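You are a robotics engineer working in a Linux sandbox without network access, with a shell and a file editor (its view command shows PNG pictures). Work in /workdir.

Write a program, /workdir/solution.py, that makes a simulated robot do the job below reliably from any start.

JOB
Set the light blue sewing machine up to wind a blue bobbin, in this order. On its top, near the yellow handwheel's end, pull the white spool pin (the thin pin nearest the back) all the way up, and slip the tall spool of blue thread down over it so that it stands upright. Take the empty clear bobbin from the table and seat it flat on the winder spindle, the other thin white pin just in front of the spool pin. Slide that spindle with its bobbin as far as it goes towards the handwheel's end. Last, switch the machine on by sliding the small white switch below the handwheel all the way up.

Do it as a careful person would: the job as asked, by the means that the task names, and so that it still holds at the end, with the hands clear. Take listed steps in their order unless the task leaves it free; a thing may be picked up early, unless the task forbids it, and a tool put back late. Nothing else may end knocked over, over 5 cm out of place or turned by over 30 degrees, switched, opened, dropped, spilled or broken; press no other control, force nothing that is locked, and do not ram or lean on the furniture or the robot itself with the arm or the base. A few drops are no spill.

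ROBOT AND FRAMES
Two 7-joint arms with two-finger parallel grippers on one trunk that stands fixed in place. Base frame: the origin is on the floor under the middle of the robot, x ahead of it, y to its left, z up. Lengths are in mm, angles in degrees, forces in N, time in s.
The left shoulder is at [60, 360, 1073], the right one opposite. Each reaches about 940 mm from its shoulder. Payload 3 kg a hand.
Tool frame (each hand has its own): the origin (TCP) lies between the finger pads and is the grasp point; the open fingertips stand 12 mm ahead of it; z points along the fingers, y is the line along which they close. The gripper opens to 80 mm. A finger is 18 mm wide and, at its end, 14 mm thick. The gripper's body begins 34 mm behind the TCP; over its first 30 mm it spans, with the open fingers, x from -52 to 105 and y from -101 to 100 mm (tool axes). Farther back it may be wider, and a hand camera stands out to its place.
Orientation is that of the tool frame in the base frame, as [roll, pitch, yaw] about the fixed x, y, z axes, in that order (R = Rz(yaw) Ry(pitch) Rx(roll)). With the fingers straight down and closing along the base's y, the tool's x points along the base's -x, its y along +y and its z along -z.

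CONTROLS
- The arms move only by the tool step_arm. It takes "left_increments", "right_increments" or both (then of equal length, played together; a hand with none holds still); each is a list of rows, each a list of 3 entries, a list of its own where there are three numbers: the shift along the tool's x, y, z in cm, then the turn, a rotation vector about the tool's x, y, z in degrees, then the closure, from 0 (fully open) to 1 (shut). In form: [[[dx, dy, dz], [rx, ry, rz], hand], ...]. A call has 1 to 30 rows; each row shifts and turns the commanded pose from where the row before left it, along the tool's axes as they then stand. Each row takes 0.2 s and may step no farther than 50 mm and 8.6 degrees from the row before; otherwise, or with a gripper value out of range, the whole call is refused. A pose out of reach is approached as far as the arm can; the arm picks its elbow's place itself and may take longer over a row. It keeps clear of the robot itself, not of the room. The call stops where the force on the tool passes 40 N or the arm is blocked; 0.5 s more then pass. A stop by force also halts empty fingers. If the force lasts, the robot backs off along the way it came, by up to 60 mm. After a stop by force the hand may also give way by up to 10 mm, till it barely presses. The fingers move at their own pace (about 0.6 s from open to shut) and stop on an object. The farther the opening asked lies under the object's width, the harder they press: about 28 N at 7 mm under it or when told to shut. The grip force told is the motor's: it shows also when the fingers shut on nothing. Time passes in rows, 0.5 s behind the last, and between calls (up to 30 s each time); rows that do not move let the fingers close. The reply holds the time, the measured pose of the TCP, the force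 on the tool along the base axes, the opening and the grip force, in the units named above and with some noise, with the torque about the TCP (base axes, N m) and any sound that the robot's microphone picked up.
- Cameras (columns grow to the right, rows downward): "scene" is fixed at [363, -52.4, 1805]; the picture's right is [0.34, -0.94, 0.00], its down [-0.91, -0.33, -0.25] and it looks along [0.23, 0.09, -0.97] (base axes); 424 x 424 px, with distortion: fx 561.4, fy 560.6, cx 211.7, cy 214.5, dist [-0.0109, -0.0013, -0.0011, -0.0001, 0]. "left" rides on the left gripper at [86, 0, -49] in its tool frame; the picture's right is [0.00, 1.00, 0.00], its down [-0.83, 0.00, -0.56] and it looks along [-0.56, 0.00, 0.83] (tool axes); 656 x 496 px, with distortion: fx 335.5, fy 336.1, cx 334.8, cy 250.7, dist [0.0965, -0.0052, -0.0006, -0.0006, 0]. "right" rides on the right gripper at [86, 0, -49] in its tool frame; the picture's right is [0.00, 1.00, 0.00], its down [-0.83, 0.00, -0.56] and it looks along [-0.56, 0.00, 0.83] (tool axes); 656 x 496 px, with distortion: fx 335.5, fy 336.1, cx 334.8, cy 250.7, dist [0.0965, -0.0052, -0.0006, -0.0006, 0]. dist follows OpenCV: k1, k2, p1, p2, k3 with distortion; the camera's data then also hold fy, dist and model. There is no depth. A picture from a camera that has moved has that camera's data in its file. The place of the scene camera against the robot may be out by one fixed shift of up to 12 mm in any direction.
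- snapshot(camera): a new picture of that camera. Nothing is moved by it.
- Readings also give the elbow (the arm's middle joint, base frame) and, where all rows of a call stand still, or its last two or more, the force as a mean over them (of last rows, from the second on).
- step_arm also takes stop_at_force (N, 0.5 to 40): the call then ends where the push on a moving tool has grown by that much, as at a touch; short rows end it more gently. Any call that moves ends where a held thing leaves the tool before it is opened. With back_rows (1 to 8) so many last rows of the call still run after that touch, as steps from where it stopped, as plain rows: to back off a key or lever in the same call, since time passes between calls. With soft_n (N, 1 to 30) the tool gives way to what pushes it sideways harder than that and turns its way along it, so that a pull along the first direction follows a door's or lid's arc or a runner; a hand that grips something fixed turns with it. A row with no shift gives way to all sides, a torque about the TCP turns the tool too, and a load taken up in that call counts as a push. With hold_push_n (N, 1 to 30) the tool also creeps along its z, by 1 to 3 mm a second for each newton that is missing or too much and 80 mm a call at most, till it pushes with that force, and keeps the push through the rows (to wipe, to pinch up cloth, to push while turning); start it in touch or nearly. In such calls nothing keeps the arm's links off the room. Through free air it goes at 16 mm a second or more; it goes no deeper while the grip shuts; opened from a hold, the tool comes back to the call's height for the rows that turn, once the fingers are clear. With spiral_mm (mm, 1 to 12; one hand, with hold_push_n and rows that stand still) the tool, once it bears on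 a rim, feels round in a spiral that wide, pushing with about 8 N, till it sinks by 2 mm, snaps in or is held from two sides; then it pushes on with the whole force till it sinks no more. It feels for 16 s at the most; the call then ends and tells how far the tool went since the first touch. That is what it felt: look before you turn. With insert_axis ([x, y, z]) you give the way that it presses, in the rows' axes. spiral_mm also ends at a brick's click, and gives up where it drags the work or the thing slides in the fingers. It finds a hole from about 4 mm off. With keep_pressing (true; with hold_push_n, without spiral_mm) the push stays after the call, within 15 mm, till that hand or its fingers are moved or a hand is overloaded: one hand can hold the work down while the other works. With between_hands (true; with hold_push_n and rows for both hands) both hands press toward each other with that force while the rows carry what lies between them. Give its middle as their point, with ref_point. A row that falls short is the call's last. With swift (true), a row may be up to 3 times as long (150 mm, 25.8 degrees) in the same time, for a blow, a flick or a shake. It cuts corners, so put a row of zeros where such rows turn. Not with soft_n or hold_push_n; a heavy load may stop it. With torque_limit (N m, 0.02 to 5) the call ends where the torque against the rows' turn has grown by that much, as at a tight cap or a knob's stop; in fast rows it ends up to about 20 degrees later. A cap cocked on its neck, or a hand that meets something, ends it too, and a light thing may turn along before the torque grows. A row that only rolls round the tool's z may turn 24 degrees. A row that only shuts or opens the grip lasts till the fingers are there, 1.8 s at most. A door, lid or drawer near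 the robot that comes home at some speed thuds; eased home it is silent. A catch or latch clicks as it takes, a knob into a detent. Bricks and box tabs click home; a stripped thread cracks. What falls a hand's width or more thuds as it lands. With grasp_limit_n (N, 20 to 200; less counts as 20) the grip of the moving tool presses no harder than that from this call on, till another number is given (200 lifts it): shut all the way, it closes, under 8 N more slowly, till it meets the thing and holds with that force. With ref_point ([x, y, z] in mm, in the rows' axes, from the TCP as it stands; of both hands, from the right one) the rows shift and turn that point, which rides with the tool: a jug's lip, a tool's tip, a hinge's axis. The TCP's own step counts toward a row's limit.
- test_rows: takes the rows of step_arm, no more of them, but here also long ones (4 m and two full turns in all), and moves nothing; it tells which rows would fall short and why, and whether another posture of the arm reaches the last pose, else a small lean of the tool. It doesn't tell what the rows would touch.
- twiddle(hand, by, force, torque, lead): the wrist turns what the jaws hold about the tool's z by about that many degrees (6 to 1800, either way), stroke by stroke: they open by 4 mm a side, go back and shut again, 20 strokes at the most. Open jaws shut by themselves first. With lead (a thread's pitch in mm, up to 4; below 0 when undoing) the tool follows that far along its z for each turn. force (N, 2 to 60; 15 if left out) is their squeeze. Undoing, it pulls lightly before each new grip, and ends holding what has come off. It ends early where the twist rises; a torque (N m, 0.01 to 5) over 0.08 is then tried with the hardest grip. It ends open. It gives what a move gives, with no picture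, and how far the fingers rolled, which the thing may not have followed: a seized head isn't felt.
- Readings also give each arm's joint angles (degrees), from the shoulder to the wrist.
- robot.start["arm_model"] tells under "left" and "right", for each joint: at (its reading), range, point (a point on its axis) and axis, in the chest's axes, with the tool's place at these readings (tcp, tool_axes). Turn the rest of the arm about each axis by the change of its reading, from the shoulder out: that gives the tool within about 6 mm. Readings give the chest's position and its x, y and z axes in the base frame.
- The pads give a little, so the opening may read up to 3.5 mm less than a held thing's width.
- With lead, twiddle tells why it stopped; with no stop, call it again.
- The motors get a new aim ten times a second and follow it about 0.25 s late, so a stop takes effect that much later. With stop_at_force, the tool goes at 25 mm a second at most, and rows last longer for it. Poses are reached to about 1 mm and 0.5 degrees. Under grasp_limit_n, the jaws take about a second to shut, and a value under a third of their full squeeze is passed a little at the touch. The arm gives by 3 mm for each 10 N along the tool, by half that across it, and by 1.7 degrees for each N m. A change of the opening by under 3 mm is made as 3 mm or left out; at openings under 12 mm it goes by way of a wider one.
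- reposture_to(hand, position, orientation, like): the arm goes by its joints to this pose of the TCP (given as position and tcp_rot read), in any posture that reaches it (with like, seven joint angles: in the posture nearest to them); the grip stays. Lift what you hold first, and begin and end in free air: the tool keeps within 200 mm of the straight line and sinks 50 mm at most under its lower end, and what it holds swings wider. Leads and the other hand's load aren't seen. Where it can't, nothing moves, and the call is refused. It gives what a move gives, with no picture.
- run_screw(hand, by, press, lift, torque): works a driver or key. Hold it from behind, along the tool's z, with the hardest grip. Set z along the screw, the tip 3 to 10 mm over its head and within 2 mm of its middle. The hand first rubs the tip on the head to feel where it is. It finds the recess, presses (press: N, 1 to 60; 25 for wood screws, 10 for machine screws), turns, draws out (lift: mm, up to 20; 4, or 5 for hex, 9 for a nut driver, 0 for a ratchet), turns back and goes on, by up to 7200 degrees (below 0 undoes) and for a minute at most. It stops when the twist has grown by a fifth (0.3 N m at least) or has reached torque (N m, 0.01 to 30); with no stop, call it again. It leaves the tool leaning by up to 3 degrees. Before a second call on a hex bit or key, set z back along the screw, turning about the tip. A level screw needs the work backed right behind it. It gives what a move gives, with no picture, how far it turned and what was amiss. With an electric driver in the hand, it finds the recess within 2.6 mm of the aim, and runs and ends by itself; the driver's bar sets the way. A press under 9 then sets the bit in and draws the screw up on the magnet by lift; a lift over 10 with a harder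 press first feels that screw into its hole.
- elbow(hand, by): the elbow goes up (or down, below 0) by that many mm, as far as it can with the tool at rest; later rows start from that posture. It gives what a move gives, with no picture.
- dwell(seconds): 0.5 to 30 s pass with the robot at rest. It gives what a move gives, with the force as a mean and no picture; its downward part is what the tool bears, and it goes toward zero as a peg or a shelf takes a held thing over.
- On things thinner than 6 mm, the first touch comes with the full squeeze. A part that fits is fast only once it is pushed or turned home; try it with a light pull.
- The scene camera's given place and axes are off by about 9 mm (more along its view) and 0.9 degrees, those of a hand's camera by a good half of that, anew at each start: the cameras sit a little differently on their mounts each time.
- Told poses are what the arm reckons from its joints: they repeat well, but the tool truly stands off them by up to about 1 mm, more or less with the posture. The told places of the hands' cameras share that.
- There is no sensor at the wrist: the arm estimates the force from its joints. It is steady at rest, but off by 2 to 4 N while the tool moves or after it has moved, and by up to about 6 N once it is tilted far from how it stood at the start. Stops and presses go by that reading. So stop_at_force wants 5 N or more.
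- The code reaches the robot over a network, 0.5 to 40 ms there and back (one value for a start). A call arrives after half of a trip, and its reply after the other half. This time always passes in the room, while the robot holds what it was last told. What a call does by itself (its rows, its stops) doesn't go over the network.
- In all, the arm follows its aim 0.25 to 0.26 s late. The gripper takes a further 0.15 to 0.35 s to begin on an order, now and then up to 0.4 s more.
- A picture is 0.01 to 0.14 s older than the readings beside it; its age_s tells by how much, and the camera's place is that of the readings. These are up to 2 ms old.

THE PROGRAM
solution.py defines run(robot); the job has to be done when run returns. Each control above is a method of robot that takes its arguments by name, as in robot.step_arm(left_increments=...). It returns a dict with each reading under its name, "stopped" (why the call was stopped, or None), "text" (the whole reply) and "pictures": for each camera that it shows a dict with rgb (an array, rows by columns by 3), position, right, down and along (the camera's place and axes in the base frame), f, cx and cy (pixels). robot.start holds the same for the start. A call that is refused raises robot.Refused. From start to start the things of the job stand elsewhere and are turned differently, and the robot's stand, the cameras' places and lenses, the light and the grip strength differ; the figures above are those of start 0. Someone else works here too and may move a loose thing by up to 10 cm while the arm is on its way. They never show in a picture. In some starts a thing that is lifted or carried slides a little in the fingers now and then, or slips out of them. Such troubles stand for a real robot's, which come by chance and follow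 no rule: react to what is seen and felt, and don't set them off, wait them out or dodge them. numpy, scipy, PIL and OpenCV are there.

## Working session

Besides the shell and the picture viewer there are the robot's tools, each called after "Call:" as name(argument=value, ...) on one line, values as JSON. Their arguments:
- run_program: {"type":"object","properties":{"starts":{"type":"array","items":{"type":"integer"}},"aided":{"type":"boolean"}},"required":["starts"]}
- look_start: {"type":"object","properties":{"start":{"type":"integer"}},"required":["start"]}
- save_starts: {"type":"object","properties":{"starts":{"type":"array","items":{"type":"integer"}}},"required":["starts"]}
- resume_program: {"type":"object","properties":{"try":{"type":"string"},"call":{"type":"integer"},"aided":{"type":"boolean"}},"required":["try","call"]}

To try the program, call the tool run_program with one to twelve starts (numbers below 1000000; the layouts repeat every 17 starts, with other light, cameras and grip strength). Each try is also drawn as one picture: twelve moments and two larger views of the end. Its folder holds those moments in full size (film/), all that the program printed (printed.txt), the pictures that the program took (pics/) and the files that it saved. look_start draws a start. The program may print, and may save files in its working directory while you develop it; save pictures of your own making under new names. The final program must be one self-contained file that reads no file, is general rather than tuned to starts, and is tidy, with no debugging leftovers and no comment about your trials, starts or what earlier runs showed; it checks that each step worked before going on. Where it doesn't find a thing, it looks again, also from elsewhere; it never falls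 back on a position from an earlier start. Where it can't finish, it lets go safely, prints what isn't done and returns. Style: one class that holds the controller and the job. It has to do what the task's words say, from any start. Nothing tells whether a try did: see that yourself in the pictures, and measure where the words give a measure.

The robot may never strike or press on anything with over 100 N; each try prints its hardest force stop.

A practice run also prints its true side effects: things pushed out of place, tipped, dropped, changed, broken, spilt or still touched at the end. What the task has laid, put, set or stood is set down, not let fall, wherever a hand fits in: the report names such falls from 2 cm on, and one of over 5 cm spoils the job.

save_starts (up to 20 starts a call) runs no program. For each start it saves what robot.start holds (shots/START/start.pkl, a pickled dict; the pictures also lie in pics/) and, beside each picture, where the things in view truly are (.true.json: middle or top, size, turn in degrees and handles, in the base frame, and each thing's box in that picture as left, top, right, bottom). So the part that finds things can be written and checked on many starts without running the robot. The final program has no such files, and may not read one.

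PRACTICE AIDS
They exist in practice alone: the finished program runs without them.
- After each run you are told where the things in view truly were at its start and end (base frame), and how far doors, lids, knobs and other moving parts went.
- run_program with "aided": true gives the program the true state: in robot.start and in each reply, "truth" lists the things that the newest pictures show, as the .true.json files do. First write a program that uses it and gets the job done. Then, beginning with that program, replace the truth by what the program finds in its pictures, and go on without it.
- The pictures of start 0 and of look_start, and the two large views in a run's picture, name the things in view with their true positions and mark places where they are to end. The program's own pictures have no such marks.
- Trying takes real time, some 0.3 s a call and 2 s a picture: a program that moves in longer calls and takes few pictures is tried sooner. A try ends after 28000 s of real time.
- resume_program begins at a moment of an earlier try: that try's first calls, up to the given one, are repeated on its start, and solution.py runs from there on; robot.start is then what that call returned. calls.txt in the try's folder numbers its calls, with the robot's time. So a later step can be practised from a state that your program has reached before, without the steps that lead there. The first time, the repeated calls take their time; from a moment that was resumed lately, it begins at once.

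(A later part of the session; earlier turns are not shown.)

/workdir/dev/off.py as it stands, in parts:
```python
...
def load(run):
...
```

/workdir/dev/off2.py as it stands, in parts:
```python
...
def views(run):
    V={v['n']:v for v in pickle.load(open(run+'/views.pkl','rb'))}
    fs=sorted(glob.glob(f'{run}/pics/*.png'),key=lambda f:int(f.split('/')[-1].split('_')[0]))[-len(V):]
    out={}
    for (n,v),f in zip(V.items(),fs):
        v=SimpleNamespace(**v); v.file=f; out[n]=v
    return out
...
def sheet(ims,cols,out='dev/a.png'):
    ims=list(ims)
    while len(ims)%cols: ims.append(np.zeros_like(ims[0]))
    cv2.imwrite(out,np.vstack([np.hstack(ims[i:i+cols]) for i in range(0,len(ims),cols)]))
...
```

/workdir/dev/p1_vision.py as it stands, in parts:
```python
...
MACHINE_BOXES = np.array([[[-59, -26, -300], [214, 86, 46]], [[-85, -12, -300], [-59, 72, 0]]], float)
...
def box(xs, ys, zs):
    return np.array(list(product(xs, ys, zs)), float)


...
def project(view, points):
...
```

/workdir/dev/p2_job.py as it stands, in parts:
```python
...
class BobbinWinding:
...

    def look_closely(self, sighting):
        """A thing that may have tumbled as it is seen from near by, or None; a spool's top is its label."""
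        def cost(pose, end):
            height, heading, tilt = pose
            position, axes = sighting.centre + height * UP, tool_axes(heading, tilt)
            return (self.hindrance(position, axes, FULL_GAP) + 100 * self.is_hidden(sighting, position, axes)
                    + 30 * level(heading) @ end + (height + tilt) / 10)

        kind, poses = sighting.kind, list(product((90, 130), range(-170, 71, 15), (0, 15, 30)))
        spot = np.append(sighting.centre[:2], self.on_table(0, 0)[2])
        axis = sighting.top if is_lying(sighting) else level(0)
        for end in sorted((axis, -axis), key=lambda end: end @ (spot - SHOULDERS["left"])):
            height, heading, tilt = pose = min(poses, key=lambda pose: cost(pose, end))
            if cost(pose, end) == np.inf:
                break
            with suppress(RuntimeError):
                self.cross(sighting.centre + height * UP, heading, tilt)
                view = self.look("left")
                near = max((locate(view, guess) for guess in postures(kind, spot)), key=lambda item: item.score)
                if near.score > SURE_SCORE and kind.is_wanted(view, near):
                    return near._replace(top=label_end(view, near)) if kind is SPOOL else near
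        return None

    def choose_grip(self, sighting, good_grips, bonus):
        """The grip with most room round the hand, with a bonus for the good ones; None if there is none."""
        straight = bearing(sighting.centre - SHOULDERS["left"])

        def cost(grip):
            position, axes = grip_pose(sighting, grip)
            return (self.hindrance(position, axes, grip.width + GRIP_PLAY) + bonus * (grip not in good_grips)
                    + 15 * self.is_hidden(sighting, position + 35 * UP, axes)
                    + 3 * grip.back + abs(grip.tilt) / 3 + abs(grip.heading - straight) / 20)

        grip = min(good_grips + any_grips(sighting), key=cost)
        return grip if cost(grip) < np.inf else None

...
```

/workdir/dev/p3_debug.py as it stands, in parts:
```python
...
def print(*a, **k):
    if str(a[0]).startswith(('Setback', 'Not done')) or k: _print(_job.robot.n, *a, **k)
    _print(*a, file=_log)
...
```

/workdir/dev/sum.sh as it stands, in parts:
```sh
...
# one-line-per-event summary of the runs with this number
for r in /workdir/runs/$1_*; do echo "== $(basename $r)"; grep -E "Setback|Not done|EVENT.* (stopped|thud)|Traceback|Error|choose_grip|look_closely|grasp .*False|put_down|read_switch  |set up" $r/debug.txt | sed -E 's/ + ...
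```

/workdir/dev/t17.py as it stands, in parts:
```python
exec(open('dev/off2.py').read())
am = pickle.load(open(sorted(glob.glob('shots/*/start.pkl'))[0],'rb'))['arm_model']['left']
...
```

Call:
run_program(starts=[11,16,10,2,3,4,7,9])

```text
start 11: the program ran to its end; ended at 1725 s after 681 calls; force stops 0; side effects: spool blue tipped; patch denim was pushed out of place; power switch was not taken as far as it goes; picture: runs/021_start11/film.png
truly, at the start (base frame, mm): spool pin middle [700.0, -117.0, 978.0], slid to -0.0 (shut 0.0, open 32.0); thread spool middle [675.0, 148.0, 772.0], turned 102.0 degrees; spool pin seat top [700.0, -117.0, 986.0], turned 180.0 degrees; empty bobbin middle [811.0, 205.0, 756.0], turned -19.0 degrees; winder spindle seat top [680.0, -94.0, 990.0], turned 180.0 degrees; power switch middle [637.0, -59.0, 853.0], slid to -0.0 (shut 0.0, open 10.0); winder spindle middle [680.0, -94.0, 995.0], turned to -0.0 degrees (shut 0.0, open 360.0); handwheel middle [630.0, -87.0, 940.0], turned to -0.0 degrees (shut 0.0, open 360.0); stitch dial middle [776.0, -31.0, 947.0], turned to 40.0 degrees (shut 0.0, open 280.0); sewing machine middle [777.0, -87.0, 875.0], turned 180.0 degrees; reverse lever middle [694.0, -37.0, 851.0], slid to -0.0 (shut 0.0, open 12.0); tension dial middle [833.0, -46.0, 954.0], turned to 80.0 degrees (shut 0.0, open 160.0)
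truly, at the end (base frame, mm): spool pin middle [700.0, -117.0, 1010.0], slid to 32.0 (shut 0.0, open 32.0); thread spool middle [771.0, 230.0, 769.0], turned 170.0 degrees; spool pin seat top [700.0, -117.0, 986.0], turned 180.0 degrees; empty bobbin middle [820.0, 213.0, 756.0], turned -17.0 degrees; winder spindle seat top [680.0, -94.0, 990.0], turned 180.0 degrees; power switch middle [637.0, -59.0, 853.0], slid to -0.0 (shut 0.0, open 10.0); winder spindle middle [680.0, -94.0, 995.0], turned to -0.0 degrees (shut 0.0, open 360.0); handwheel middle [630.0, -87.0, 940.0], turned to 0.0 degrees (shut 0.0, open 360.0); thread spool middle [625.0, 190.0, 772.0], turned 180.0 degrees; stitch dial middle [776.0, -31.0, 947.0], turned to 40.0 degrees (shut 0.0, open 280.0); dotted cotton patch middle [750.0, 336.0, 751.0], its own corners [[813.0, 424.0, 751.0], [686.0, 417.0, 751.0], [691.0, 250.0, 751.0], [818.0, 257.0, 753.0]], 100% lying open; denim patch middle [777.0, 223.0, 758.0], its own corners [[854.0, 194.0, 756.0], [750.0, 243.0, 752.0], [717.0, 286.0, 768.0], [761.0, 182.0, 758.0]], 44% lying open
truly, parts that move: spool pin slides from 0 (shut) to 32 (open) mm: -0 at the start, -0 to 32 on the way, 32 at the end; power switch slides from 0 (shut) to 10 (open) mm: -0 at the start, -0 to -0 on the way, -0 at the end; winder spindle turns from 0 (shut) to 360 (open) degrees: -0 at the start, -0 to -0 on the way, -0 at the end; handwheel turns from 0 (shut) to 360 (open) degrees: -0 at the start, -0 to -0 on the way, 0 at the end; stitch dial turns from 0 (shut) to 280 (open) degrees: 40 at the start, 40 to 40 on the way, 40 at the end; reverse lever slides from 0 (shut) to 12 (open) mm: -0 at the start, -0 to -0 on the way, -0 at the end; tension dial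 turns from 0 (shut) to 160 (open) degrees: 80 at the start, 80 to 80 on the way, 80 at the end; presser foot lever turns from 0 (shut) to 55 (open) degrees: -0 at the start, -0 to -0 on the way, -0 at the end
72 Setback: the blue spool slipped out
404 Setback: the blue spool wasn't found within reach
679 Setback: the blue spool wasn't found within reach
681 Not done: the spool isn't on its pin; the bobbin isn't on the spindle; the spindle isn't slid over; the machine isn't switched on

start 16: the program ran to its end; ended at 1205 s after 419 calls; force stops 0; side effects: spool blue tipped; spool blue was dropped, not set down; power switch was not taken as far as it goes; picture: runs/021_start16/film.png
truly, at the start (base frame, mm): spool pin middle [650.0, -117.0, 978.0], slid to -0.0 (shut 0.0, open 32.0); thread spool middle [635.0, 150.0, 772.0], turned 180.0 degrees; spool pin seat top [650.0, -117.0, 986.0], turned 180.0 degrees; empty bobbin middle [740.0, 214.0, 756.0], turned 42.0 degrees; winder spindle seat top [630.0, -94.0, 990.0], turned 180.0 degrees; power switch middle [587.0, -59.0, 853.0], slid to -0.0 (shut 0.0, open 10.0); winder spindle middle [630.0, -94.0, 995.0], turned to -0.0 degrees (shut 0.0, open 360.0); handwheel middle [580.0, -87.0, 940.0], turned to -0.0 degrees (shut 0.0, open 360.0); stitch dial middle [726.0, -31.0, 947.0], turned to 40.0 degrees (shut 0.0, open 280.0); tension dial middle [783.0, -46.0, 954.0], turned to 80.0 degrees (shut 0.0, open 160.0); sewing machine middle [727.0, -87.0, 875.0], turned 180.0 degrees; presser foot lever middle [799.0, -159.0, 885.0], turned to -0.0 degrees (shut 0.0, open 55.0); reverse lever middle [644.0, -37.0, 851.0], slid to -0.0 (shut 0.0, open 12.0); power plug middle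 [580.0, -107.0, 802.0], turned -90.0 degrees; pedal plug middle [582.0, -65.0, 809.0], turned -90.0 degrees; presser foot middle [800.0, -112.0, 843.0], slid to -0.0 (shut 0.0, open 8.0)
truly, at the end (base frame, mm): spool pin middle [650.0, -117.0, 1010.0], slid to 32.0 (shut 0.0, open 32.0); thread spool middle [651.0, 19.0, 762.0], turned 138.0 degrees; spool pin seat top [650.0, -117.0, 986.0], turned 180.0 degrees; empty bobbin middle [740.0, 214.0, 756.0], turned 42.0 degrees; winder spindle seat top [630.0, -94.0, 990.0], turned 180.0 degrees; power switch middle [587.0, -59.0, 853.0], slid to -0.0 (shut 0.0, open 10.0); winder spindle middle [630.0, -94.0, 995.0], turned to 0.0 degrees (shut 0.0, open 360.0); handwheel middle [580.0, -87.0, 940.0], turned to -0.0 degrees (shut 0.0, open 360.0); stitch dial middle [726.0, -31.0, 947.0], turned to 40.0 degrees (shut 0.0, open 280.0); dotted cotton patch middle [698.0, 336.0, 751.0], its own corners [[761.0, 424.0, 751.0], [633.0, 418.0, 751.0], [638.0, 251.0, 751.0], [765.0, 257.0, 752.0]], 100% lying open
truly, parts that move: spool pin slides from 0 (shut) to 32 (open) mm: -0 at the start, -0 to 32 on the way, 32 at the end; power switch slides from 0 (shut) to 10 (open) mm: -0 at the start, -0 to -0 on the way, -0 at the end; winder spindle turns from 0 (shut) to 360 (open) degrees: -0 at the start, -0 to -0 on the way, 0 at the end; handwheel turns from 0 (shut) to 360 (open) degrees: -0 at the start, -0 to -0 on the way, -0 at the end; stitch dial turns from 0 (shut) to 280 (open) degrees: 40 at the start, 40 to 40 on the way, 40 at the end; tension dial turns from 0 (shut) to 160 (open) degrees: 80 at the start, 80 to 80 on the way, 80 at the end; presser foot lever turns from 0 (shut) to 55 (open) degrees: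 -0 at the start, -0 to -0 on the way, -0 at the end; reverse lever slides from 0 (shut) to 12 (open) mm: -0 at the start, -0 to -0 on the way, -0 at the end
66 Setback: the blue spool slipped out
236 Setback: the blue spool wasn't found within reach
417 Setback: the blue spool wasn't found within reach
419 Not done: the spool isn't on its pin; the bobbin isn't on the spindle; the spindle isn't slid over; the machine isn't switched on

start 10: the program ran to its end; ended at 1238 s after 477 calls; force stops 0; side effects: spool blue tipped; bobbin blue was pushed out of place; spool blue was dropped, not set down; power switch was not taken as far as it goes; picture: runs/021_start10/film.png
truly, at the start (base frame, mm): spool pin middle [650.0, -167.0, 978.0], slid to -0.0 (shut 0.0, open 32.0); thread spool middle [635.0, 100.0, 772.0], turned -180.0 degrees; spool pin seat top [650.0, -167.0, 986.0], turned -180.0 degrees; empty bobbin middle [773.0, 131.0, 756.0], turned -98.0 degrees; winder spindle seat top [630.0, -144.0, 990.0], turned -180.0 degrees; power switch middle [587.0, -109.0, 853.0], slid to -0.0 (shut 0.0, open 10.0); winder spindle middle [630.0, -144.0, 995.0], turned to -0.0 degrees (shut 0.0, open 360.0); handwheel middle [580.0, -137.0, 940.0], turned to -0.0 degrees (shut 0.0, open 360.0); stitch dial middle [726.0, -80.0, 947.0], turned to 40.0 degrees (shut 0.0, open 280.0); sewing machine middle [727.0, -137.0, 875.0], turned -180.0 degrees; tension dial middle [783.0, -96.0, 954.0], turned to 80.0 degrees (shut 0.0, open 160.0); presser foot lever middle [799.0, -209.0, 885.0], turned to -0.0 degrees (shut 0.0, open 55.0); reverse lever middle [645.0, -87.0, 851.0], slid to -0.0 (shut 0.0, open 12.0); power plug middle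 [580.0, -157.0, 802.0], turned -90.0 degrees; pedal plug middle [582.0, -115.0, 809.0], turned -90.0 degrees; presser foot middle [800.0, -162.0, 843.0], slid to -0.0 (shut 0.0, open 8.0)
truly, at the end (base frame, mm): spool pin middle [650.0, -167.0, 1010.0], slid to 32.0 (shut 0.0, open 32.0); thread spool middle [795.0, 45.0, 762.0], turned 80.0 degrees; spool pin seat top [650.0, -167.0, 986.0], turned -180.0 degrees; empty bobbin middle [773.0, 131.0, 756.0], turned -98.0 degrees; winder spindle seat top [630.0, -144.0, 990.0], turned -180.0 degrees; power switch middle [587.0, -109.0, 853.0], slid to -0.0 (shut 0.0, open 10.0); winder spindle middle [630.0, -144.0, 995.0], turned to -0.0 degrees (shut 0.0, open 360.0); handwheel middle [580.0, -137.0, 940.0], turned to 0.0 degrees (shut 0.0, open 360.0); dotted cotton patch middle [698.0, 286.0, 751.0], its own corners [[761.0, 374.0, 751.0], [633.0, 368.0, 751.0], [638.0, 201.0, 751.0], [765.0, 208.0, 752.0]], 100% lying open
truly, parts that move: spool pin slides from 0 (shut) to 32 (open) mm: -0 at the start, -0 to 32 on the way, 32 at the end; power switch slides from 0 (shut) to 10 (open) mm: -0 at the start, -0 to -0 on the way, -0 at the end; winder spindle turns from 0 (shut) to 360 (open) degrees: -0 at the start, -0 to -0 on the way, -0 at the end; handwheel turns from 0 (shut) to 360 (open) degrees: -0 at the start, -0 to -0 on the way, 0 at the end; stitch dial turns from 0 (shut) to 280 (open) degrees: 40 at the start, 40 to 40 on the way, 40 at the end; tension dial turns from 0 (shut) to 160 (open) degrees: 80 at the start, 80 to 80 on the way, 80 at the end; presser foot lever turns from 0 (shut) to 55 (open) degrees: -0 at the start, -0 to -0 on the way, -0 at the end; reverse lever slides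 from 0 (shut) to 12 (open) mm: -0 at the start, -0 to -0 on the way, -0 at the end
67 Setback: the blue spool slipped out
280 Setback: the blue spool wasn't found within reach
475 Setback: the blue spool wasn't found within reach
477 Not done: the spool isn't on its pin; the bobbin isn't on the spindle; the spindle isn't slid over; the machine isn't switched on

start 2: the program ran to its end; ended at 846 s after 267 calls; force stops 0; side effects: spool blue tipped; spool blue was dropped, not set down; power switch was not taken as far as it goes; picture: runs/021_start2/film.png
truly, at the start (base frame, mm): spool pin middle [650.0, -217.0, 978.0], slid to -0.0 (shut 0.0, open 32.0); thread spool middle [635.0, 50.0, 772.0], turned -180.0 degrees; spool pin seat top [650.0, -217.0, 986.0], turned -180.0 degrees; empty bobbin middle [747.0, 117.0, 756.0], turned -45.0 degrees; winder spindle seat top [630.0, -194.0, 990.0], turned -180.0 degrees; power switch middle [587.0, -159.0, 853.0], slid to -0.0 (shut 0.0, open 10.0); winder spindle middle [630.0, -194.0, 995.0], turned to -0.0 degrees (shut 0.0, open 360.0); handwheel middle [580.0, -187.0, 940.0], turned to -0.0 degrees (shut 0.0, open 360.0); stitch dial middle [726.0, -130.0, 947.0], turned to 40.0 degrees (shut 0.0, open 280.0); tension dial middle [783.0, -146.0, 954.0], turned to 80.0 degrees (shut 0.0, open 160.0); reverse lever middle [645.0, -137.0, 851.0], slid to -0.0 (shut 0.0, open 12.0); thread spool middle [575.0, 90.0, 772.0], turned 180.0 degrees; sewing machine middle [727.0, -187.0, 875.0], turned -180.0 degrees; pedal tread middle [509.0, -33.0, 772.0], turned to -0.0 degrees (shut 0.0, open 7.0)
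truly, at the end (base frame, mm): spool pin middle [650.0, -217.0, 1010.0], slid to 32.0 (shut 0.0, open 32.0); thread spool middle [604.0, -175.0, 998.0], turned 125.0 degrees; spool pin seat top [650.0, -217.0, 986.0], turned -180.0 degrees; empty bobbin middle [747.0, 117.0, 756.0], turned -45.0 degrees; winder spindle seat top [630.0, -194.0, 990.0], turned -180.0 degrees; power switch middle [587.0, -159.0, 853.0], slid to -0.0 (shut 0.0, open 10.0); winder spindle middle [630.0, -194.0, 995.0], turned to 0.0 degrees (shut 0.0, open 360.0); handwheel middle [580.0, -187.0, 940.0], turned to -0.0 degrees (shut 0.0, open 360.0); dotted cotton patch middle [698.0, 236.0, 751.0], its own corners [[761.0, 324.0, 751.0], [633.0, 318.0, 751.0], [638.0, 151.0, 751.0], [765.0, 158.0, 752.0]], 100% lying open; stitch dial middle [726.0, -130.0, 947.0], turned to 40.0 degrees (shut 0.0, open 280.0); power plug middle [580.0, -207.0, 802.0], turned -90.0 degrees; sewing machine middle [727.0, -187.0, 875.0], turned -180.0 degrees; pedal plug middle [582.0, -165.0, 809.0], turned -90.0 degrees
truly, parts that move: spool pin slides from 0 (shut) to 32 (open) mm: -0 at the start, -0 to 32 on the way, 32 at the end; power switch slides from 0 (shut) to 10 (open) mm: -0 at the start, -0 to -0 on the way, -0 at the end; winder spindle turns from 0 (shut) to 360 (open) degrees: -0 at the start, -0 to -0 on the way, 0 at the end; handwheel turns from 0 (shut) to 360 (open) degrees: -0 at the start, -0 to -0 on the way, -0 at the end; stitch dial turns from 0 (shut) to 280 (open) degrees: 40 at the start, 40 to 40 on the way, 40 at the end; tension dial turns from 0 (shut) to 160 (open) degrees: 80 at the start, 80 to 80 on the way, 80 at the end; reverse lever slides from 0 (shut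) to 12 (open) mm: -0 at the start, -0 to -0 on the way, -0 at the end; pedal tread turns from 0 (shut) to 7 (open) degrees: -0 at the start, -0 to -0 on the way, -0 at the end
79 Setback: the blue spool slipped out
173 Setback: the blue spool wasn't found within reach
265 Setback: the blue spool wasn't found within reach
267 Not done: the spool isn't on its pin; the bobbin isn't on the spindle; the spindle isn't slid over; the machine isn't switched on

start 3: the program ran to its end; ended at 510 s after 285 calls; force stops 1, the hardest at 40 N; side effects: spool blue was dropped, not set down; bobbin empty was dropped, not set down; power switch was not taken as far as it goes; picture: runs/021_start3/film.png
truly, at the start (base frame, mm): spool pin middle [650.0, -167.0, 978.0], slid to -0.0 (shut 0.0, open 32.0); thread spool middle [618.0, 111.0, 772.0], turned -97.0 degrees; spool pin seat top [650.0, -167.0, 986.0], turned 180.0 degrees; empty bobbin middle [768.0, 159.0, 756.0], turned -176.0 degrees; winder spindle seat top [630.0, -144.0, 990.0], turned 180.0 degrees; power switch middle [587.0, -109.0, 853.0], slid to -0.0 (shut 0.0, open 10.0); winder spindle middle [630.0, -144.0, 995.0], turned to -0.0 degrees (shut 0.0, open 360.0); handwheel middle [580.0, -137.0, 940.0], turned to -0.0 degrees (shut 0.0, open 360.0); stitch dial middle [726.0, -81.0, 947.0], turned to 40.0 degrees (shut 0.0, open 280.0); sewing machine middle [727.0, -137.0, 875.0], turned 180.0 degrees; power plug middle [580.0, -157.0, 802.0], turned -90.0 degrees; reverse lever middle [644.0, -87.0, 851.0], slid to -0.0 (shut 0.0, open 12.0); pedal plug middle [582.0, -115.0, 809.0], turned -90.0 degrees; pedal tread middle [509.0, 17.0, 772.0], turned to -0.0 degrees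 (shut 0.0, open 7.0); thread spool middle [575.0, 140.0, 772.0], turned 180.0 degrees; presser foot lever middle [799.0, -209.0, 885.0], turned to -0.0 degrees (shut 0.0, open 55.0)
truly, at the end (base frame, mm): thread spool middle [650.0, -168.0, 1008.0], turned 53.0 degrees; spool pin seat top [650.0, -167.0, 986.0], turned 180.0 degrees; empty bobbin middle [630.0, -144.0, 996.0], turned -124.0 degrees; winder spindle seat top [630.0, -144.0, 990.0], turned 180.0 degrees; power switch middle [587.0, -109.0, 853.0], slid to -0.0 (shut 0.0, open 10.0); winder spindle middle [630.0, -144.0, 995.0], turned to -0.0 degrees (shut 0.0, open 360.0); handwheel middle [580.0, -137.0, 940.0], turned to -0.0 degrees (shut 0.0, open 360.0); dotted cotton patch middle [698.0, 286.0, 751.0], its own corners [[761.0, 374.0, 751.0], [633.0, 368.0, 751.0], [638.0, 201.0, 751.0], [765.0, 207.0, 752.0]], 100% lying open
truly, parts that move: spool pin slides from 0 (shut) to 32 (open) mm: -0 at the start, -0 to 32 on the way, 32 at the end; power switch slides from 0 (shut) to 10 (open) mm: -0 at the start, -0 to -0 on the way, -0 at the end; winder spindle turns from 0 (shut) to 360 (open) degrees: -0 at the start, -0 to -0 on the way, -0 at the end; handwheel turns from 0 (shut) to 360 (open) degrees: -0 at the start, -0 to -0 on the way, -0 at the end; stitch dial turns from 0 (shut) to 280 (open) degrees: 40 at the start, 40 to 40 on the way, 40 at the end; reverse lever slides from 0 (shut) to 12 (open) mm: -0 at the start, -0 to -0 on the way, -0 at the end; pedal tread turns from 0 (shut) to 7 (open) degrees: -0 at the start, -0 to -0 on the way, -0 at the end; presser foot lever turns from 0 (shut) to 55 (open) degrees: -0 at the start, -0 to -0 on the way, -0 at the end
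88 Setback: the blue spool slipped out
237 Setback: the empty bobbin slipped out

start 4: the program ran to its end; ended at 987 s after 500 calls; force stops 1, the hardest at 40 N; side effects: spool blue was dropped, not set down; bobbin empty was dropped, not set down; power switch was not taken as far as it goes; picture: runs/021_start4/film.png
truly, at the start (base frame, mm): spool pin middle [650.0, -167.0, 978.0], slid to -0.0 (shut 0.0, open 32.0); thread spool middle [635.0, 100.0, 772.0], turned -180.0 degrees; spool pin seat top [650.0, -167.0, 986.0], turned -180.0 degrees; empty bobbin middle [754.0, 131.0, 756.0], turned -52.0 degrees; winder spindle seat top [630.0, -144.0, 990.0], turned -180.0 degrees; power switch middle [587.0, -109.0, 853.0], slid to -0.0 (shut 0.0, open 10.0); winder spindle middle [630.0, -144.0, 995.0], turned to -0.0 degrees (shut 0.0, open 360.0); handwheel middle [580.0, -137.0, 940.0], turned to -0.0 degrees (shut 0.0, open 360.0); stitch dial middle [726.0, -80.0, 947.0], turned to 40.0 degrees (shut 0.0, open 280.0); tension dial middle [783.0, -96.0, 954.0], turned to 80.0 degrees (shut 0.0, open 160.0); reverse lever middle [645.0, -87.0, 851.0], slid to -0.0 (shut 0.0, open 12.0); sewing machine middle [727.0, -137.0, 875.0], turned -180.0 degrees; power plug middle [580.0, -157.0, 802.0], turned -90.0 degrees; thread spool middle [575.0, 140.0, 772.0], turned 180.0 degrees; pedal plug middle [582.0, -115.0, 809.0], turned -90.0 degrees; thread spool middle [700.0, 75.0, 772.0], turned -180.0 degrees
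truly, at the end (base frame, mm): thread spool middle [650.0, -168.0, 1008.0], turned -167.0 degrees; spool pin seat top [650.0, -167.0, 986.0], turned -180.0 degrees; empty bobbin middle [630.0, -144.0, 996.0], turned -1.0 degrees; winder spindle seat top [630.0, -144.0, 990.0], turned -180.0 degrees; power switch middle [587.0, -109.0, 853.0], slid to -0.0 (shut 0.0, open 10.0); winder spindle middle [630.0, -144.0, 995.0], turned to 0.9 degrees (shut 0.0, open 360.0); handwheel middle [580.0, -137.0, 940.0], turned to -0.0 degrees (shut 0.0, open 360.0); dotted cotton patch middle [698.0, 286.0, 751.0], its own corners [[761.0, 374.0, 751.0], [633.0, 368.0, 751.0], [638.0, 201.0, 751.0], [765.0, 208.0, 753.0]], 100% lying open; denim patch middle [543.0, 276.0, 751.0], its own corners [[613.0, 349.0, 751.0], [496.0, 361.0, 753.0], [475.0, 205.0, 751.0], [592.0, 193.0, 751.0]], 100% lying open
truly, parts that move: spool pin slides from 0 (shut) to 32 (open) mm: -0 at the start, -0 to 32 on the way, 32 at the end; power switch slides from 0 (shut) to 10 (open) mm: -0 at the start, -0 to -0 on the way, -0 at the end; winder spindle turns from 0 (shut) to 360 (open) degrees: -0 at the start, -0 to 1.4 on the way, 0.9 at the end; handwheel turns from 0 (shut) to 360 (open) degrees: -0 at the start, -0 to -0 on the way, -0 at the end; stitch dial turns from 0 (shut) to 280 (open) degrees: 40 at the start, 40 to 40 on the way, 40 at the end; tension dial turns from 0 (shut) to 160 (open) degrees: 80 at the start, 80 to 80 on the way, 80 at the end; reverse lever slides from 0 (shut) to 12 (open) mm: -0 at the start, -0 to -0 on the way, -0 at the end; presser foot lever turns from 0 (shut) to 55 (open) degrees: -0 at the start, -0 to -0 on the way, -0 at the end
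67 Setback: the blue spool slipped out
206 Setback: the empty bobbin slipped out

start 7: the program ran to its end; ended at 1340 s after 514 calls; force stops 0; side effects: spool blue tipped; stitch dial was changed; power switch was not taken as far as it goes; picture: runs/021_start7/film.png
truly, at the start (base frame, mm): spool pin middle [650.0, -167.0, 978.0], slid to -0.0 (shut 0.0, open 32.0); thread spool middle [635.0, 100.0, 772.0], turned -180.0 degrees; spool pin seat top [650.0, -167.0, 986.0], turned -180.0 degrees; empty bobbin middle [740.0, 127.0, 756.0], turned -10.0 degrees; winder spindle seat top [630.0, -144.0, 990.0], turned -180.0 degrees; power switch middle [587.0, -109.0, 853.0], slid to -0.0 (shut 0.0, open 10.0); winder spindle middle [630.0, -144.0, 995.0], turned to -0.0 degrees (shut 0.0, open 360.0); handwheel middle [580.0, -137.0, 940.0], turned to -0.0 degrees (shut 0.0, open 360.0); stitch dial middle [726.0, -80.0, 947.0], turned to 40.0 degrees (shut 0.0, open 280.0)
truly, at the end (base frame, mm): spool pin middle [650.0, -167.0, 1010.0], slid to 32.0 (shut 0.0, open 32.0); thread spool middle [581.0, 77.0, 762.0], turned -56.0 degrees; spool pin seat top [650.0, -167.0, 986.0], turned -180.0 degrees; empty bobbin middle [740.0, 127.0, 756.0], turned -10.0 degrees; winder spindle seat top [630.0, -144.0, 990.0], turned -180.0 degrees; power switch middle [587.0, -109.0, 853.0], slid to -0.0 (shut 0.0, open 10.0); winder spindle middle [630.0, -144.0, 995.0], turned to 0.0 degrees (shut 0.0, open 360.0); handwheel middle [580.0, -137.0, 940.0], turned to -0.0 degrees (shut 0.0, open 360.0); dotted cotton patch middle [698.0, 286.0, 751.0], its own corners [[761.0, 374.0, 751.0], [633.0, 368.0, 751.0], [638.0, 201.0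, 751.0], [765.0, 208.0, 752.0]], 100% lying open
truly, parts that move: spool pin slides from 0 (shut) to 32 (open) mm: -0 at the start, -0 to 32 on the way, 32 at the end; power switch slides from 0 (shut) to 10 (open) mm: -0 at the start, -0 to -0 on the way, -0 at the end; winder spindle turns from 0 (shut) to 360 (open) degrees: -0 at the start, -0 to -0 on the way, 0 at the end; handwheel turns from 0 (shut) to 360 (open) degrees: -0 at the start, -0 to -0 on the way, -0 at the end; stitch dial turns from 0 (shut) to 280 (open) degrees: 40 at the start, -0 to 40 on the way, 15 at the end; tension dial turns from 0 (shut) to 160 (open) degrees: 80 at the start, 80 to 80 on the way, 80 at the end; reverse lever slides from 0 (shut) to 12 (open) mm: -0 at the start, -0 to -0 on the way, -0 at the end; presser foot lever turns from 0 (shut) to 55 (open) degrees: -0 at the start, -0 to -0 on the way, -0 at the end
66 Setback: the blue spool slipped out
215 Setback: the blue spool wasn't found within reach
341 Setback: the blue spool slipped out
397 Setback: the blue spool slipped out
417 Setback: the hand met something on its way to the blue spool
436 Setback: the hand met something on its way to the blue spool
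455 Setback: the hand met something on its way to the blue spool
474 Setback: the hand met something on its way to the blue spool
493 Setback: the hand met something on its way to the blue spool
512 Setback: the hand met something on its way to the blue spool
514 Not done: the spool isn't on its pin; the bobbin isn't on the spindle; the spindle isn't slid over; the machine isn't switched on

start 9: the program ran to its end; ended at 949 s after 316 calls; force stops 0; side effects: spool blue tipped; spool blue was dropped, not set down; power switch was not taken as far as it goes; picture: runs/021_start9/film.png
truly, at the start (base frame, mm): spool pin middle [650.0, -167.0, 978.0], slid to -0.0 (shut 0.0, open 32.0); thread spool middle [635.0, 100.0, 772.0], turned -180.0 degrees; spool pin seat top [650.0, -167.0, 986.0], turned -180.0 degrees; empty bobbin middle [767.0, 130.0, 756.0], turned -74.0 degrees; winder spindle seat top [630.0, -144.0, 990.0], turned -180.0 degrees; power switch middle [587.0, -109.0, 853.0], slid to -0.0 (shut 0.0, open 10.0); winder spindle middle [630.0, -144.0, 995.0], turned to -0.0 degrees (shut 0.0, open 360.0); handwheel middle [580.0, -137.0, 940.0], turned to -0.0 degrees (shut 0.0, open 360.0); stitch dial middle [726.0, -80.0, 947.0], turned to 40.0 degrees (shut 0.0, open 280.0); tension dial middle [783.0, -96.0, 954.0], turned to 80.0 degrees (shut 0.0, open 160.0); reverse lever middle [645.0, -87.0, 851.0], slid to -0.0 (shut 0.0, open 12.0); thread spool middle [575.0, 140.0, 772.0], turned 180.0 degrees; thread spool middle [700.0, 75.0, 772.0], turned -180.0 degrees; sewing machine middle [727.0, -137.0, 875.0], turned -180.0 degrees; power plug middle [580.0, -157.0, 802.0], turned -90.0 degrees; wound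 bobbin middle [770.0, 90.0, 756.0], turned -180.0 degrees
truly, at the end (base frame, mm): spool pin middle [650.0, -167.0, 1010.0], slid to 32.0 (shut 0.0, open 32.0); thread spool middle [935.0, -40.0, 762.0], turned 57.0 degrees; spool pin seat top [650.0, -167.0, 986.0], turned -180.0 degrees; empty bobbin middle [767.0, 130.0, 756.0], turned -74.0 degrees; winder spindle seat top [630.0, -144.0, 990.0], turned -180.0 degrees; power switch middle [587.0, -109.0, 853.0], slid to -0.0 (shut 0.0, open 10.0); winder spindle middle [630.0, -144.0, 995.0], turned to 0.0 degrees (shut 0.0, open 360.0); handwheel middle [580.0, -137.0, 940.0], turned to -0.0 degrees (shut 0.0, open 360.0); dotted cotton patch middle [698.0, 286.0, 751.0], its own corners [[761.0, 374.0, 751.0], [633.0, 368.0, 751.0], [638.0, 201.0, 751.0], [765.0, 208.0, 752.0]], 100% lying open
truly, parts that move: spool pin slides from 0 (shut) to 32 (open) mm: -0 at the start, -0 to 32 on the way, 32 at the end; power switch slides from 0 (shut) to 10 (open) mm: -0 at the start, -0 to -0 on the way, -0 at the end; winder spindle turns from 0 (shut) to 360 (open) degrees: -0 at the start, -0 to -0 on the way, 0 at the end; handwheel turns from 0 (shut) to 360 (open) degrees: -0 at the start, -0 to -0 on the way, -0 at the end; stitch dial turns from 0 (shut) to 280 (open) degrees: 40 at the start, 40 to 40 on the way, 40 at the end; tension dial turns from 0 (shut) to 160 (open) degrees: 80 at the start, 80 to 80 on the way, 80 at the end; reverse lever slides from 0 (shut) to 12 (open) mm: -0 at the start, -0 to -0 on the way, -0 at the end; presser foot lever turns from 0 (shut) to 55 (open) degrees: -0 at the start, -0 to -0 on the way, -0 at the end
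76 Setback: the blue spool slipped out
200 Setback: the blue spool wasn't found within reach
314 Setback: the blue spool wasn't found within reach
316 Not done: the spool isn't on its pin; the bobbin isn't on the spindle; the spindle isn't slid over; the machine isn't switched on
```

```bash
cd /workdir; for s in 16 10 11 7; do echo "== $s"; grep -E "Setback|Not done|EVENT|Traceback|Error|choose_grip|look_closely|grasp |put_down|  ! " runs/021_start$s/debug.txt | sed -E 's/ +/ /g; s/^ ?([0-9]+) [0-9.]+ /\1 /; s/choose_grip/G/; s/look_closely/LC/; s/\[grips\] //; s/Grip//; s/cpu [0-9.]+//; s/stopped in row .*//;' | cut -c1-100 | head -n 26 | tr '\n' '|'; echo; done
```

```text
== 16
48 G b(634,149,772 0.83) 40 -> (h-20 t2 b0 w26) |60 grasp b(634,149,772 0.83) (h-20 t2 b0 w26) -> True |EVENT test thud 0.8347165657890461 [ 635.8 148.7 1046.6]| 65 step_arm EVENT thud None| ! open_to left 0.00 the blue spool slipped out|Setback: the blue spool slipped out|80 LC b(649,19,762 L48 0.76) -> b(651,19,762 L48 0.72) |80 G b(651,19,762 L48 0.72) 40 -> None |89 LC b(649,19,763 L50 0.73) -> b(651,18,762 L46 0.69) |89 G b(651,18,762 L46 0.69) 40 -> None |100 LC b(649,18,763 L48 0.78) -> b(651,19,762 L48 0.70) |100 G b(651,19,762 L48 0.70) 40 -> None |109 LC b(646,19,762 L46 0.66) -> b(651,18,761 L-134 0.72) |109 G b(651,18,761 L-134 0.72) 40 -> None |133 LC b(647,16,763 L47 0.76) -> b(651,19,762 L48 0.76) |133 G b(651,19,762 L48 0.76) 40 -> None |160 LC b(652,21,762 L48 0.83) -> b(651,19,762 L48 0.71) |160 G b(651,19,762 L48 0.71) 40 -> None |169 LC b(652,21,762 L48 0.83) -> b(651,19,762 L48 0.71) |169 G b(651,19,762 L48 0.71) 40 -> None |178 LC b(652,21,762 L48 0.80) -> b(651,19,762 L48 0.70) |178 G b(651,19,762 L48 0.70) 40 -> None |187 LC b(651,20,762 L47 0.78) -> b(651,19,762 L48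 0.72) |187 G b(651,19,762 L48 0.72) 40 -> None |224 LC b(435,565,763 L30 0.47) -> None |236 LC b(437,561,763 L16 0.42) -> None |
== 10
48 G b(633,99,772 0.86) 40 -> (h-25 t10 b0 w26) |60 grasp b(633,99,772 0.86) (h-25 t10 b0 w26) -> True |EVENT test thud 1.1997141538691505 [ 638.4 46.7 1093.9]| 66 step_arm EVENT thud, thud None| ! open_to left 0.00 the blue spool slipped out|Setback: the blue spool slipped out|86 LC b(789,45,763 L170 0.76) -> b(795,47,763 L-11 0.76) |86 G b(795,47,763 L-11 0.76) 40 -> None |95 LC b(787,42,763 L-9 0.75) -> b(794,45,763 L170 0.78) |95 G b(794,45,763 L170 0.78) 40 -> None |109 LC b(789,44,763 L170 0.77) -> b(795,46,763 L-11 0.75) |109 G b(795,46,763 L-11 0.75) 40 -> None |131 LC b(790,44,763 L170 0.74) -> b(796,46,763 L-11 0.76) |131 G b(796,46,763 L-11 0.76) 40 -> None |145 LC b(790,46,763 L170 0.81) -> b(796,47,763 L-12 0.75) |145 G b(796,47,763 L-12 0.75) 40 -> None |160 LC b(792,45,763 L170 0.84) -> b(794,45,763 L170 0.80) |160 G b(794,45,763 L170 0.80) 40 -> None |184 LC b(776,29,763 L18 0.46) -> None |194 LC b(797,46,763 L-10 0.77) -> b(794,45,763 L170 0.81) |194 G b(794,45,763 L170 0.81) 40 -> None |205 LC b(798,46,763 L2 0.54) -> b(794,45,763 L170 0.85) |205 G b(794,45,763 L170 0.85) 40 -> None |216 LC b(798,46,763 L170 0.78) -> b(794,45,763 L170 0.82) |216 G b(794,45,763 L170 0.82) 40 -> None |249 LC b(475,456,772 0.48) -> None |
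== 11
48 G b(675,148,772 0.87) 40 -> (h-20 t12 b0 w26) |53 grasp b(675,148,772 0.87) (h-20 t12 b0 w26) -> False |57 G b(754,177,772 0.83) 40 -> (h-65 t12 b0 w26) |69 grasp b(754,177,772 0.83) (h-65 t12 b0 w26) -> True | 72 step_arm EVENT thud |Setback: the blue spool slipped out|87 LC b(814,332,763 L169 0.79) -> b(815,332,763 L-10 0.83) |87 G b(815,332,763 L-10 0.83) 40 -> (h-100 t-15 b0 w44) |96 grasp b(815,332,763 L-10 0.83) (h-100 t-15 b0 w44) -> True |105 put_down -15 -> None |117 LC b(591,304,763 L131 0.62) -> b(590,302,763 L130 0.74) |117 G b(590,302,763 L130 0.74) 100 -> (h-50 t30 b0 w26) |126 grasp b(590,302,763 L130 0.74) (h-50 t30 b0 w26) -> True |134 put_down -45 -> None |150 LC b(772,231,763 L54 0.53) -> None |169 LC b(773,227,763 L48 0.58) -> None |191 LC b(774,230,763 L50 0.65) -> None |207 LC b(772,230,763 L51 0.50) -> None |245 LC b(773,230,763 L48 0.46) -> None |256 LC b(521,499,772 0.45) -> None |272 LC b(772,228,763 L57 0.47) -> None |291 LC b(769,229,763 L56 0.52) -> None |307 LC b(771,228,763 L60 0.57) -> None |329 LC b(772,217,763 L63 0.51) -> None |354 LC b(486,560,763 L16 0.49) -> None |370 LC b(772,228,763 L45 0.43) -> None |
== 7
48 G b(634,100,772 0.85) 40 -> (h-25 t11 b0 w26) |60 grasp b(634,100,772 0.85) (h-25 t11 b0 w26) -> True |EVENT test thud 0.8497048561053707 [ 635.4 100.2 1052.2]| 65 step_arm EVENT thud, thud None| ! open_to left 0.00 the blue spool slipped out|Setback: the blue spool slipped out| 78 step_arm EVENT click | ! cross [760.29 -54.25 852.46] -95 30 the left hand met something on its way down| ! cross [760.29 -54.25 852.46] -95 30 the left hand met something on its way down|81 LC b(760,-54,762 L5 0.69) -> None | 88 step_arm EVENT click | ! cross [759.74 -53.96 852.46] -95 30 the left hand met something on its way down| 91 step_arm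 EVENT click | ! cross [759.74 -53.96 852.46] -95 30 the left hand met something on its way down|91 LC b(760,-54,762 L4 0.73) -> None | 99 step_arm EVENT click | ! cross [757.47 -54.57 852.5 ] -95 30 the left hand met something on its way down|102 step_arm EVENT click | ! cross [757.47 -54.57 852.5 ] -95 30 the left hand met something on its way down|102 LC b(757,-55,763 L5 0.58) -> None |149 LC b(763,-50,762 L3 0.66) -> None |163 LC b(763,-49,763 L10 0.67) -> None | ! cross [762.97 -52.66 852.37] -95 30 the left hand met something on its way down|173 step_arm EVENT click None|175 LC b(763,-53,762 L5 0.70) -> None |215 LC b(434,516,763 L31 0.48) -> None |
```

```bash
cd /workdir; python3 - <<'EOF'
import json,glob
for f in glob.glob('shots/0/pics/*scene*.true.json')+glob.glob('shots/0/*scene*.true.json'):
    d=json.load(open(f))
    for t in (d if isinstance(d,list) else d.get('things',d)):
        print({k:v for k,v in t.items() if k in('name','middle','top','size')})
EOF
cat dev/show.py | head -30; grep -E "cross" runs/021_start16/debug.txt | sed -n 4,14p | cut -c1-100
```

```text
{'name': 'spool pin'}
{'name': 'thread spool', 'size': [26.0, 26.0, 44.0]}
{'name': 'spool pin seat', 'top': [650.0, -117.0, 986.0], 'size': [30.0, 30.0]}
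{'name': 'empty bobbin', 'size': [20.0, 20.0, 12.0]}
{'name': 'winder spindle seat', 'top': [630.0, -94.0, 990.0], 'size': [24.0, 24.0]}
{'name': 'power switch'}
{'name': 'winder spindle'}
{'name': 'handwheel'}
{'name': 'stitch dial'}
{'name': 'sewing machine', 'size': [272.0, 109.0, 251.0]}
{'name': 'power plug', 'size': [10.0, 10.0, 20.0]}
{'name': 'pedal plug', 'size': [10.0, 25.0, 16.0]}
{'name': 'reverse lever'}
{'name': 'tension dial'}
{'name': 'presser foot lever'}
{'name': 'thread spool', 'size': [26.0, 26.0, 44.0]}
# show.py run cols size k  n[,cx,cy] ...   (marks drawn unless n starts with 'r')
import sys,pickle,cv2,numpy as np,glob
run=sys.argv[1]; cols=int(sys.argv[2]); S=int(sys.argv[3]); k=float(sys.argv[4]); ims=[]
def one(run,a):
    V={v['n']:v for v in pickle.load(open(run+'/views.pkl','rb'))}
    raw=a[0]=='r'; p=a.lstrip('r').split(','); n=int(p[0]); v=V[n]
    f=sorted(glob.glob(f'{run}/pics/*.png'),key=lambda f:int(f.split('/')[-1].split('_')[0]))[-len(V):][list(V).index(n)]; im=cv2.imread(f)
    P=np.vstack(v['marks']) if v['marks'] else np.array([[328.,248]])
    c=np.array(p[1:3],float) if len(p)>1 else (P.min(0)+P.max(0))/2
    im=cv2.warpAffine(im,np.array([[k,0,S/2-k*c[0]],[0,k,S/2-k*c[1]]]),(S,S),flags=cv2.INTER_CUBIC)
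    if not raw:
        for x,y in np.round((P-c)*k+S/2).astype(int): cv2.circle(im,(int(x),int(y)),0,(0,0,255),-1)
    cv2.putText(im,run.split('/')[-1]+' '+str(n)+' '+f.split('/')[-1],(3,12),0,0.4,(0,0,255),1); return im
for a in sys.argv[5:]:
    if a.startswith('runs/'): run=a
    else: ims.append(one(run,a))
while len(ims)%cols: ims.append(np.zeros_like(ims[0]))
cv2.imwrite('dev/a.png',np.vstack([np.hstack(ims[i:i+cols]) for i in range(0,len(ims),cols)]))
 73   95.3 cross [622.16 172.17 939.55] 0 0 -> None  
 78  112.8 cross [648.98  18.85 852.34] -65 30 -> None  
 82  118.5 cross [588.4  148.4  939.55] 0 0 -> None  
 87  135.6 cross [648.69  19.47 852.56] -65 30 -> None  
 92  144.2 cross [622.1  102.17 939.55] 0 0 -> None  
 98  164.9 cross [649.36  18.36 852.51] -65 30 -> None  
102  170.8 cross [462.1  102.3  939.55] 0 0 -> None  
107  190.9 cross [646.5   18.54 852.49] -65 30 -> None  
111  196.9 cross [622.25 282.17 939.55] 0 0 -> None  
114  210.3 cross [462.25 282.3  939.55] 0 0 -> None  
117  225.3 cross [782.1  102.04 939.55] 0 0 -> None  
```

```bash
cd /workdir; cat > dev/t19.py <<'EOF'
exec(open('dev/off2.py').read())
import sys
def wire(v, im, o, low, high, col):
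    C=box(*zip(low,high))
    for a in range(8):
        for b in range(a):
            if (C[a]!=C[b]).sum()==1:
                P=np.linspace(C[a],C[b],30)+o
                P=P[(P-v.eye)@v.axes[:,2]>30]
                if len(P)>1: cv2.polylines(im,[np.round(project(v,P)).astype(np.int32)],False,col,1)
ims=[]
for run,ns in (('runs/021_start16',(75,104,119)),('runs/021_start7',(75,))):
    V=views(run)
    for n in ns:
        n=min(V,key=lambda k:abs(k-n)); v=V[n]; im=cv2.imread(v.file)
        for (low,high),col in zip(MACHINE_BOXES,((0,0,255),(0,255,0))):
            low=np.maximum(low,[-999,-999,-236]); wire(v,im,v.origin,low,np.minimum(high,[999,999,0]),col)
        cv2.putText(im,f'{run} {n}',(3,12),0,0.4,(0,0,255),1); ims.append(im)
sheet(ims,2)
EOF
python3 dev/t19.py
```

```text
(no output)
```

View /workdir/dev/a.png

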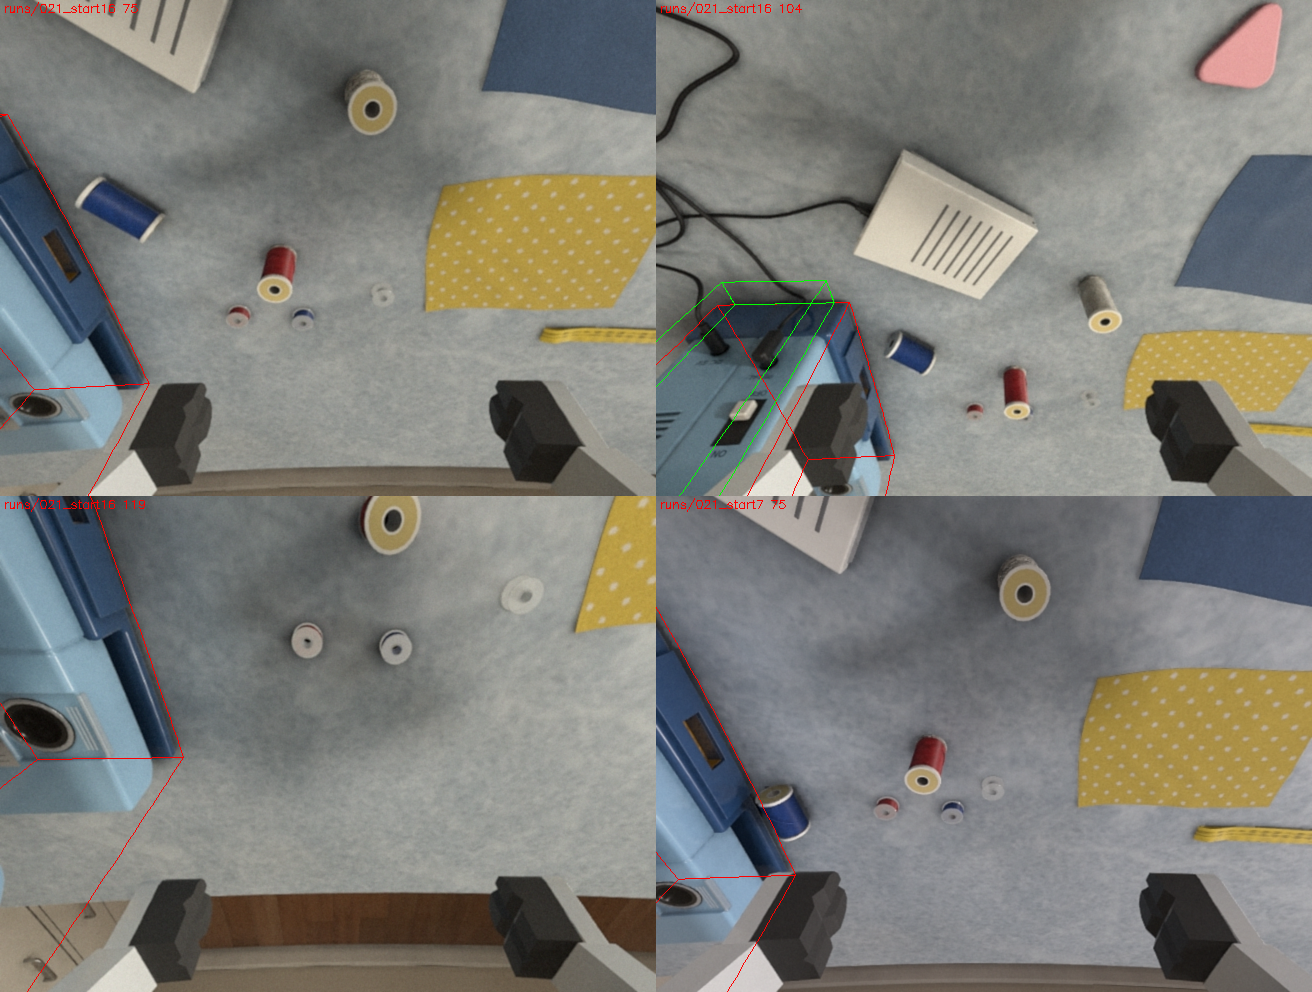

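```bash
cd /workdir; cat > dev/t20.py <<'EOF'
exec(open('dev/t19.py').read().split("ims=[]")[0])
ims=[]
for run,ns in (('runs/021_start7',(81,175)),):
    V=views(run)
    print([(n, np.round(v.state['left_position']).astype(int).tolist()) for n,v in V.items() if 75<n<180])
V=views('runs/016_start17')
print([(n, np.round(v.state['right_position']).astype(int).tolist()) for n,v in V.items() if 'right' in v.file])
EOF
python3 dev/t20.py
```

```text
[(85, [589, 100, 939]), (96, [623, 54, 940]), (106, [463, 53, 939]), (109, [624, 233, 939]), (112, [464, 234, 939]), (115, [783, 233, 941]), (120, [462, -126, 940]), (123, [303, 54, 940]), (126, [622, 414, 941]), (129, [464, 413, 940]), (132, [302, -126, 937]), (135, [786, 413, 939]), (139, [712, 148, 940]), (144, [763, -50, 853]), (149, [763, -50, 853]), (153, [677, 123, 939]), (158, [764, -49, 852]), (163, [763, -49, 852]), (167, [712, 77, 940]), (175, [763, -53, 852]), (179, [552, 78, 939])]
[(12, [440, -360, 1193]), (15, [440, -360, 1193]), (18, [440, -360, 1193]), (22, [616, -94, 1164]), (25, [660, -108, 1064]), (30, [650, -117, 1018]), (40, [660, -108, 1066]), (129, [641, -85, 1066]), (135, [630, -95, 1035]), (145, [628, -76, 1060]), (149, [522, -37, 865]), (152, [559, -35, 843]), (158, [523, -37, 867])]
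```

```bash
cd /workdir; cat > dev/t20.py <<'EOF'
exec(open('dev/t19.py').read().split("ims=[]")[0])
ims=[]
for run,ns in (('runs/021_start7',(144,120)),('runs/016_start17',(22,149))):
    V=views(run)
    for n in ns:
        v=V[n]; im=cv2.imread(v.file); o=np.array([650,-167,986.]) if 'start7' in run else V[149].origin
        for (low,high),col in zip(MACHINE_BOXES,((0,0,255),(0,255,0))):
            low=np.maximum(low,[-999,-999,-236]); wire(v,im,o,low,np.minimum(high,[999,999,0]),col)
        cv2.putText(im,f'{run} {n}',(3,12),0,0.4,(0,0,255),1); ims.append(im)
sheet(ims,2)
EOF
python3 dev/t20.py
```

```text
(no output)
```

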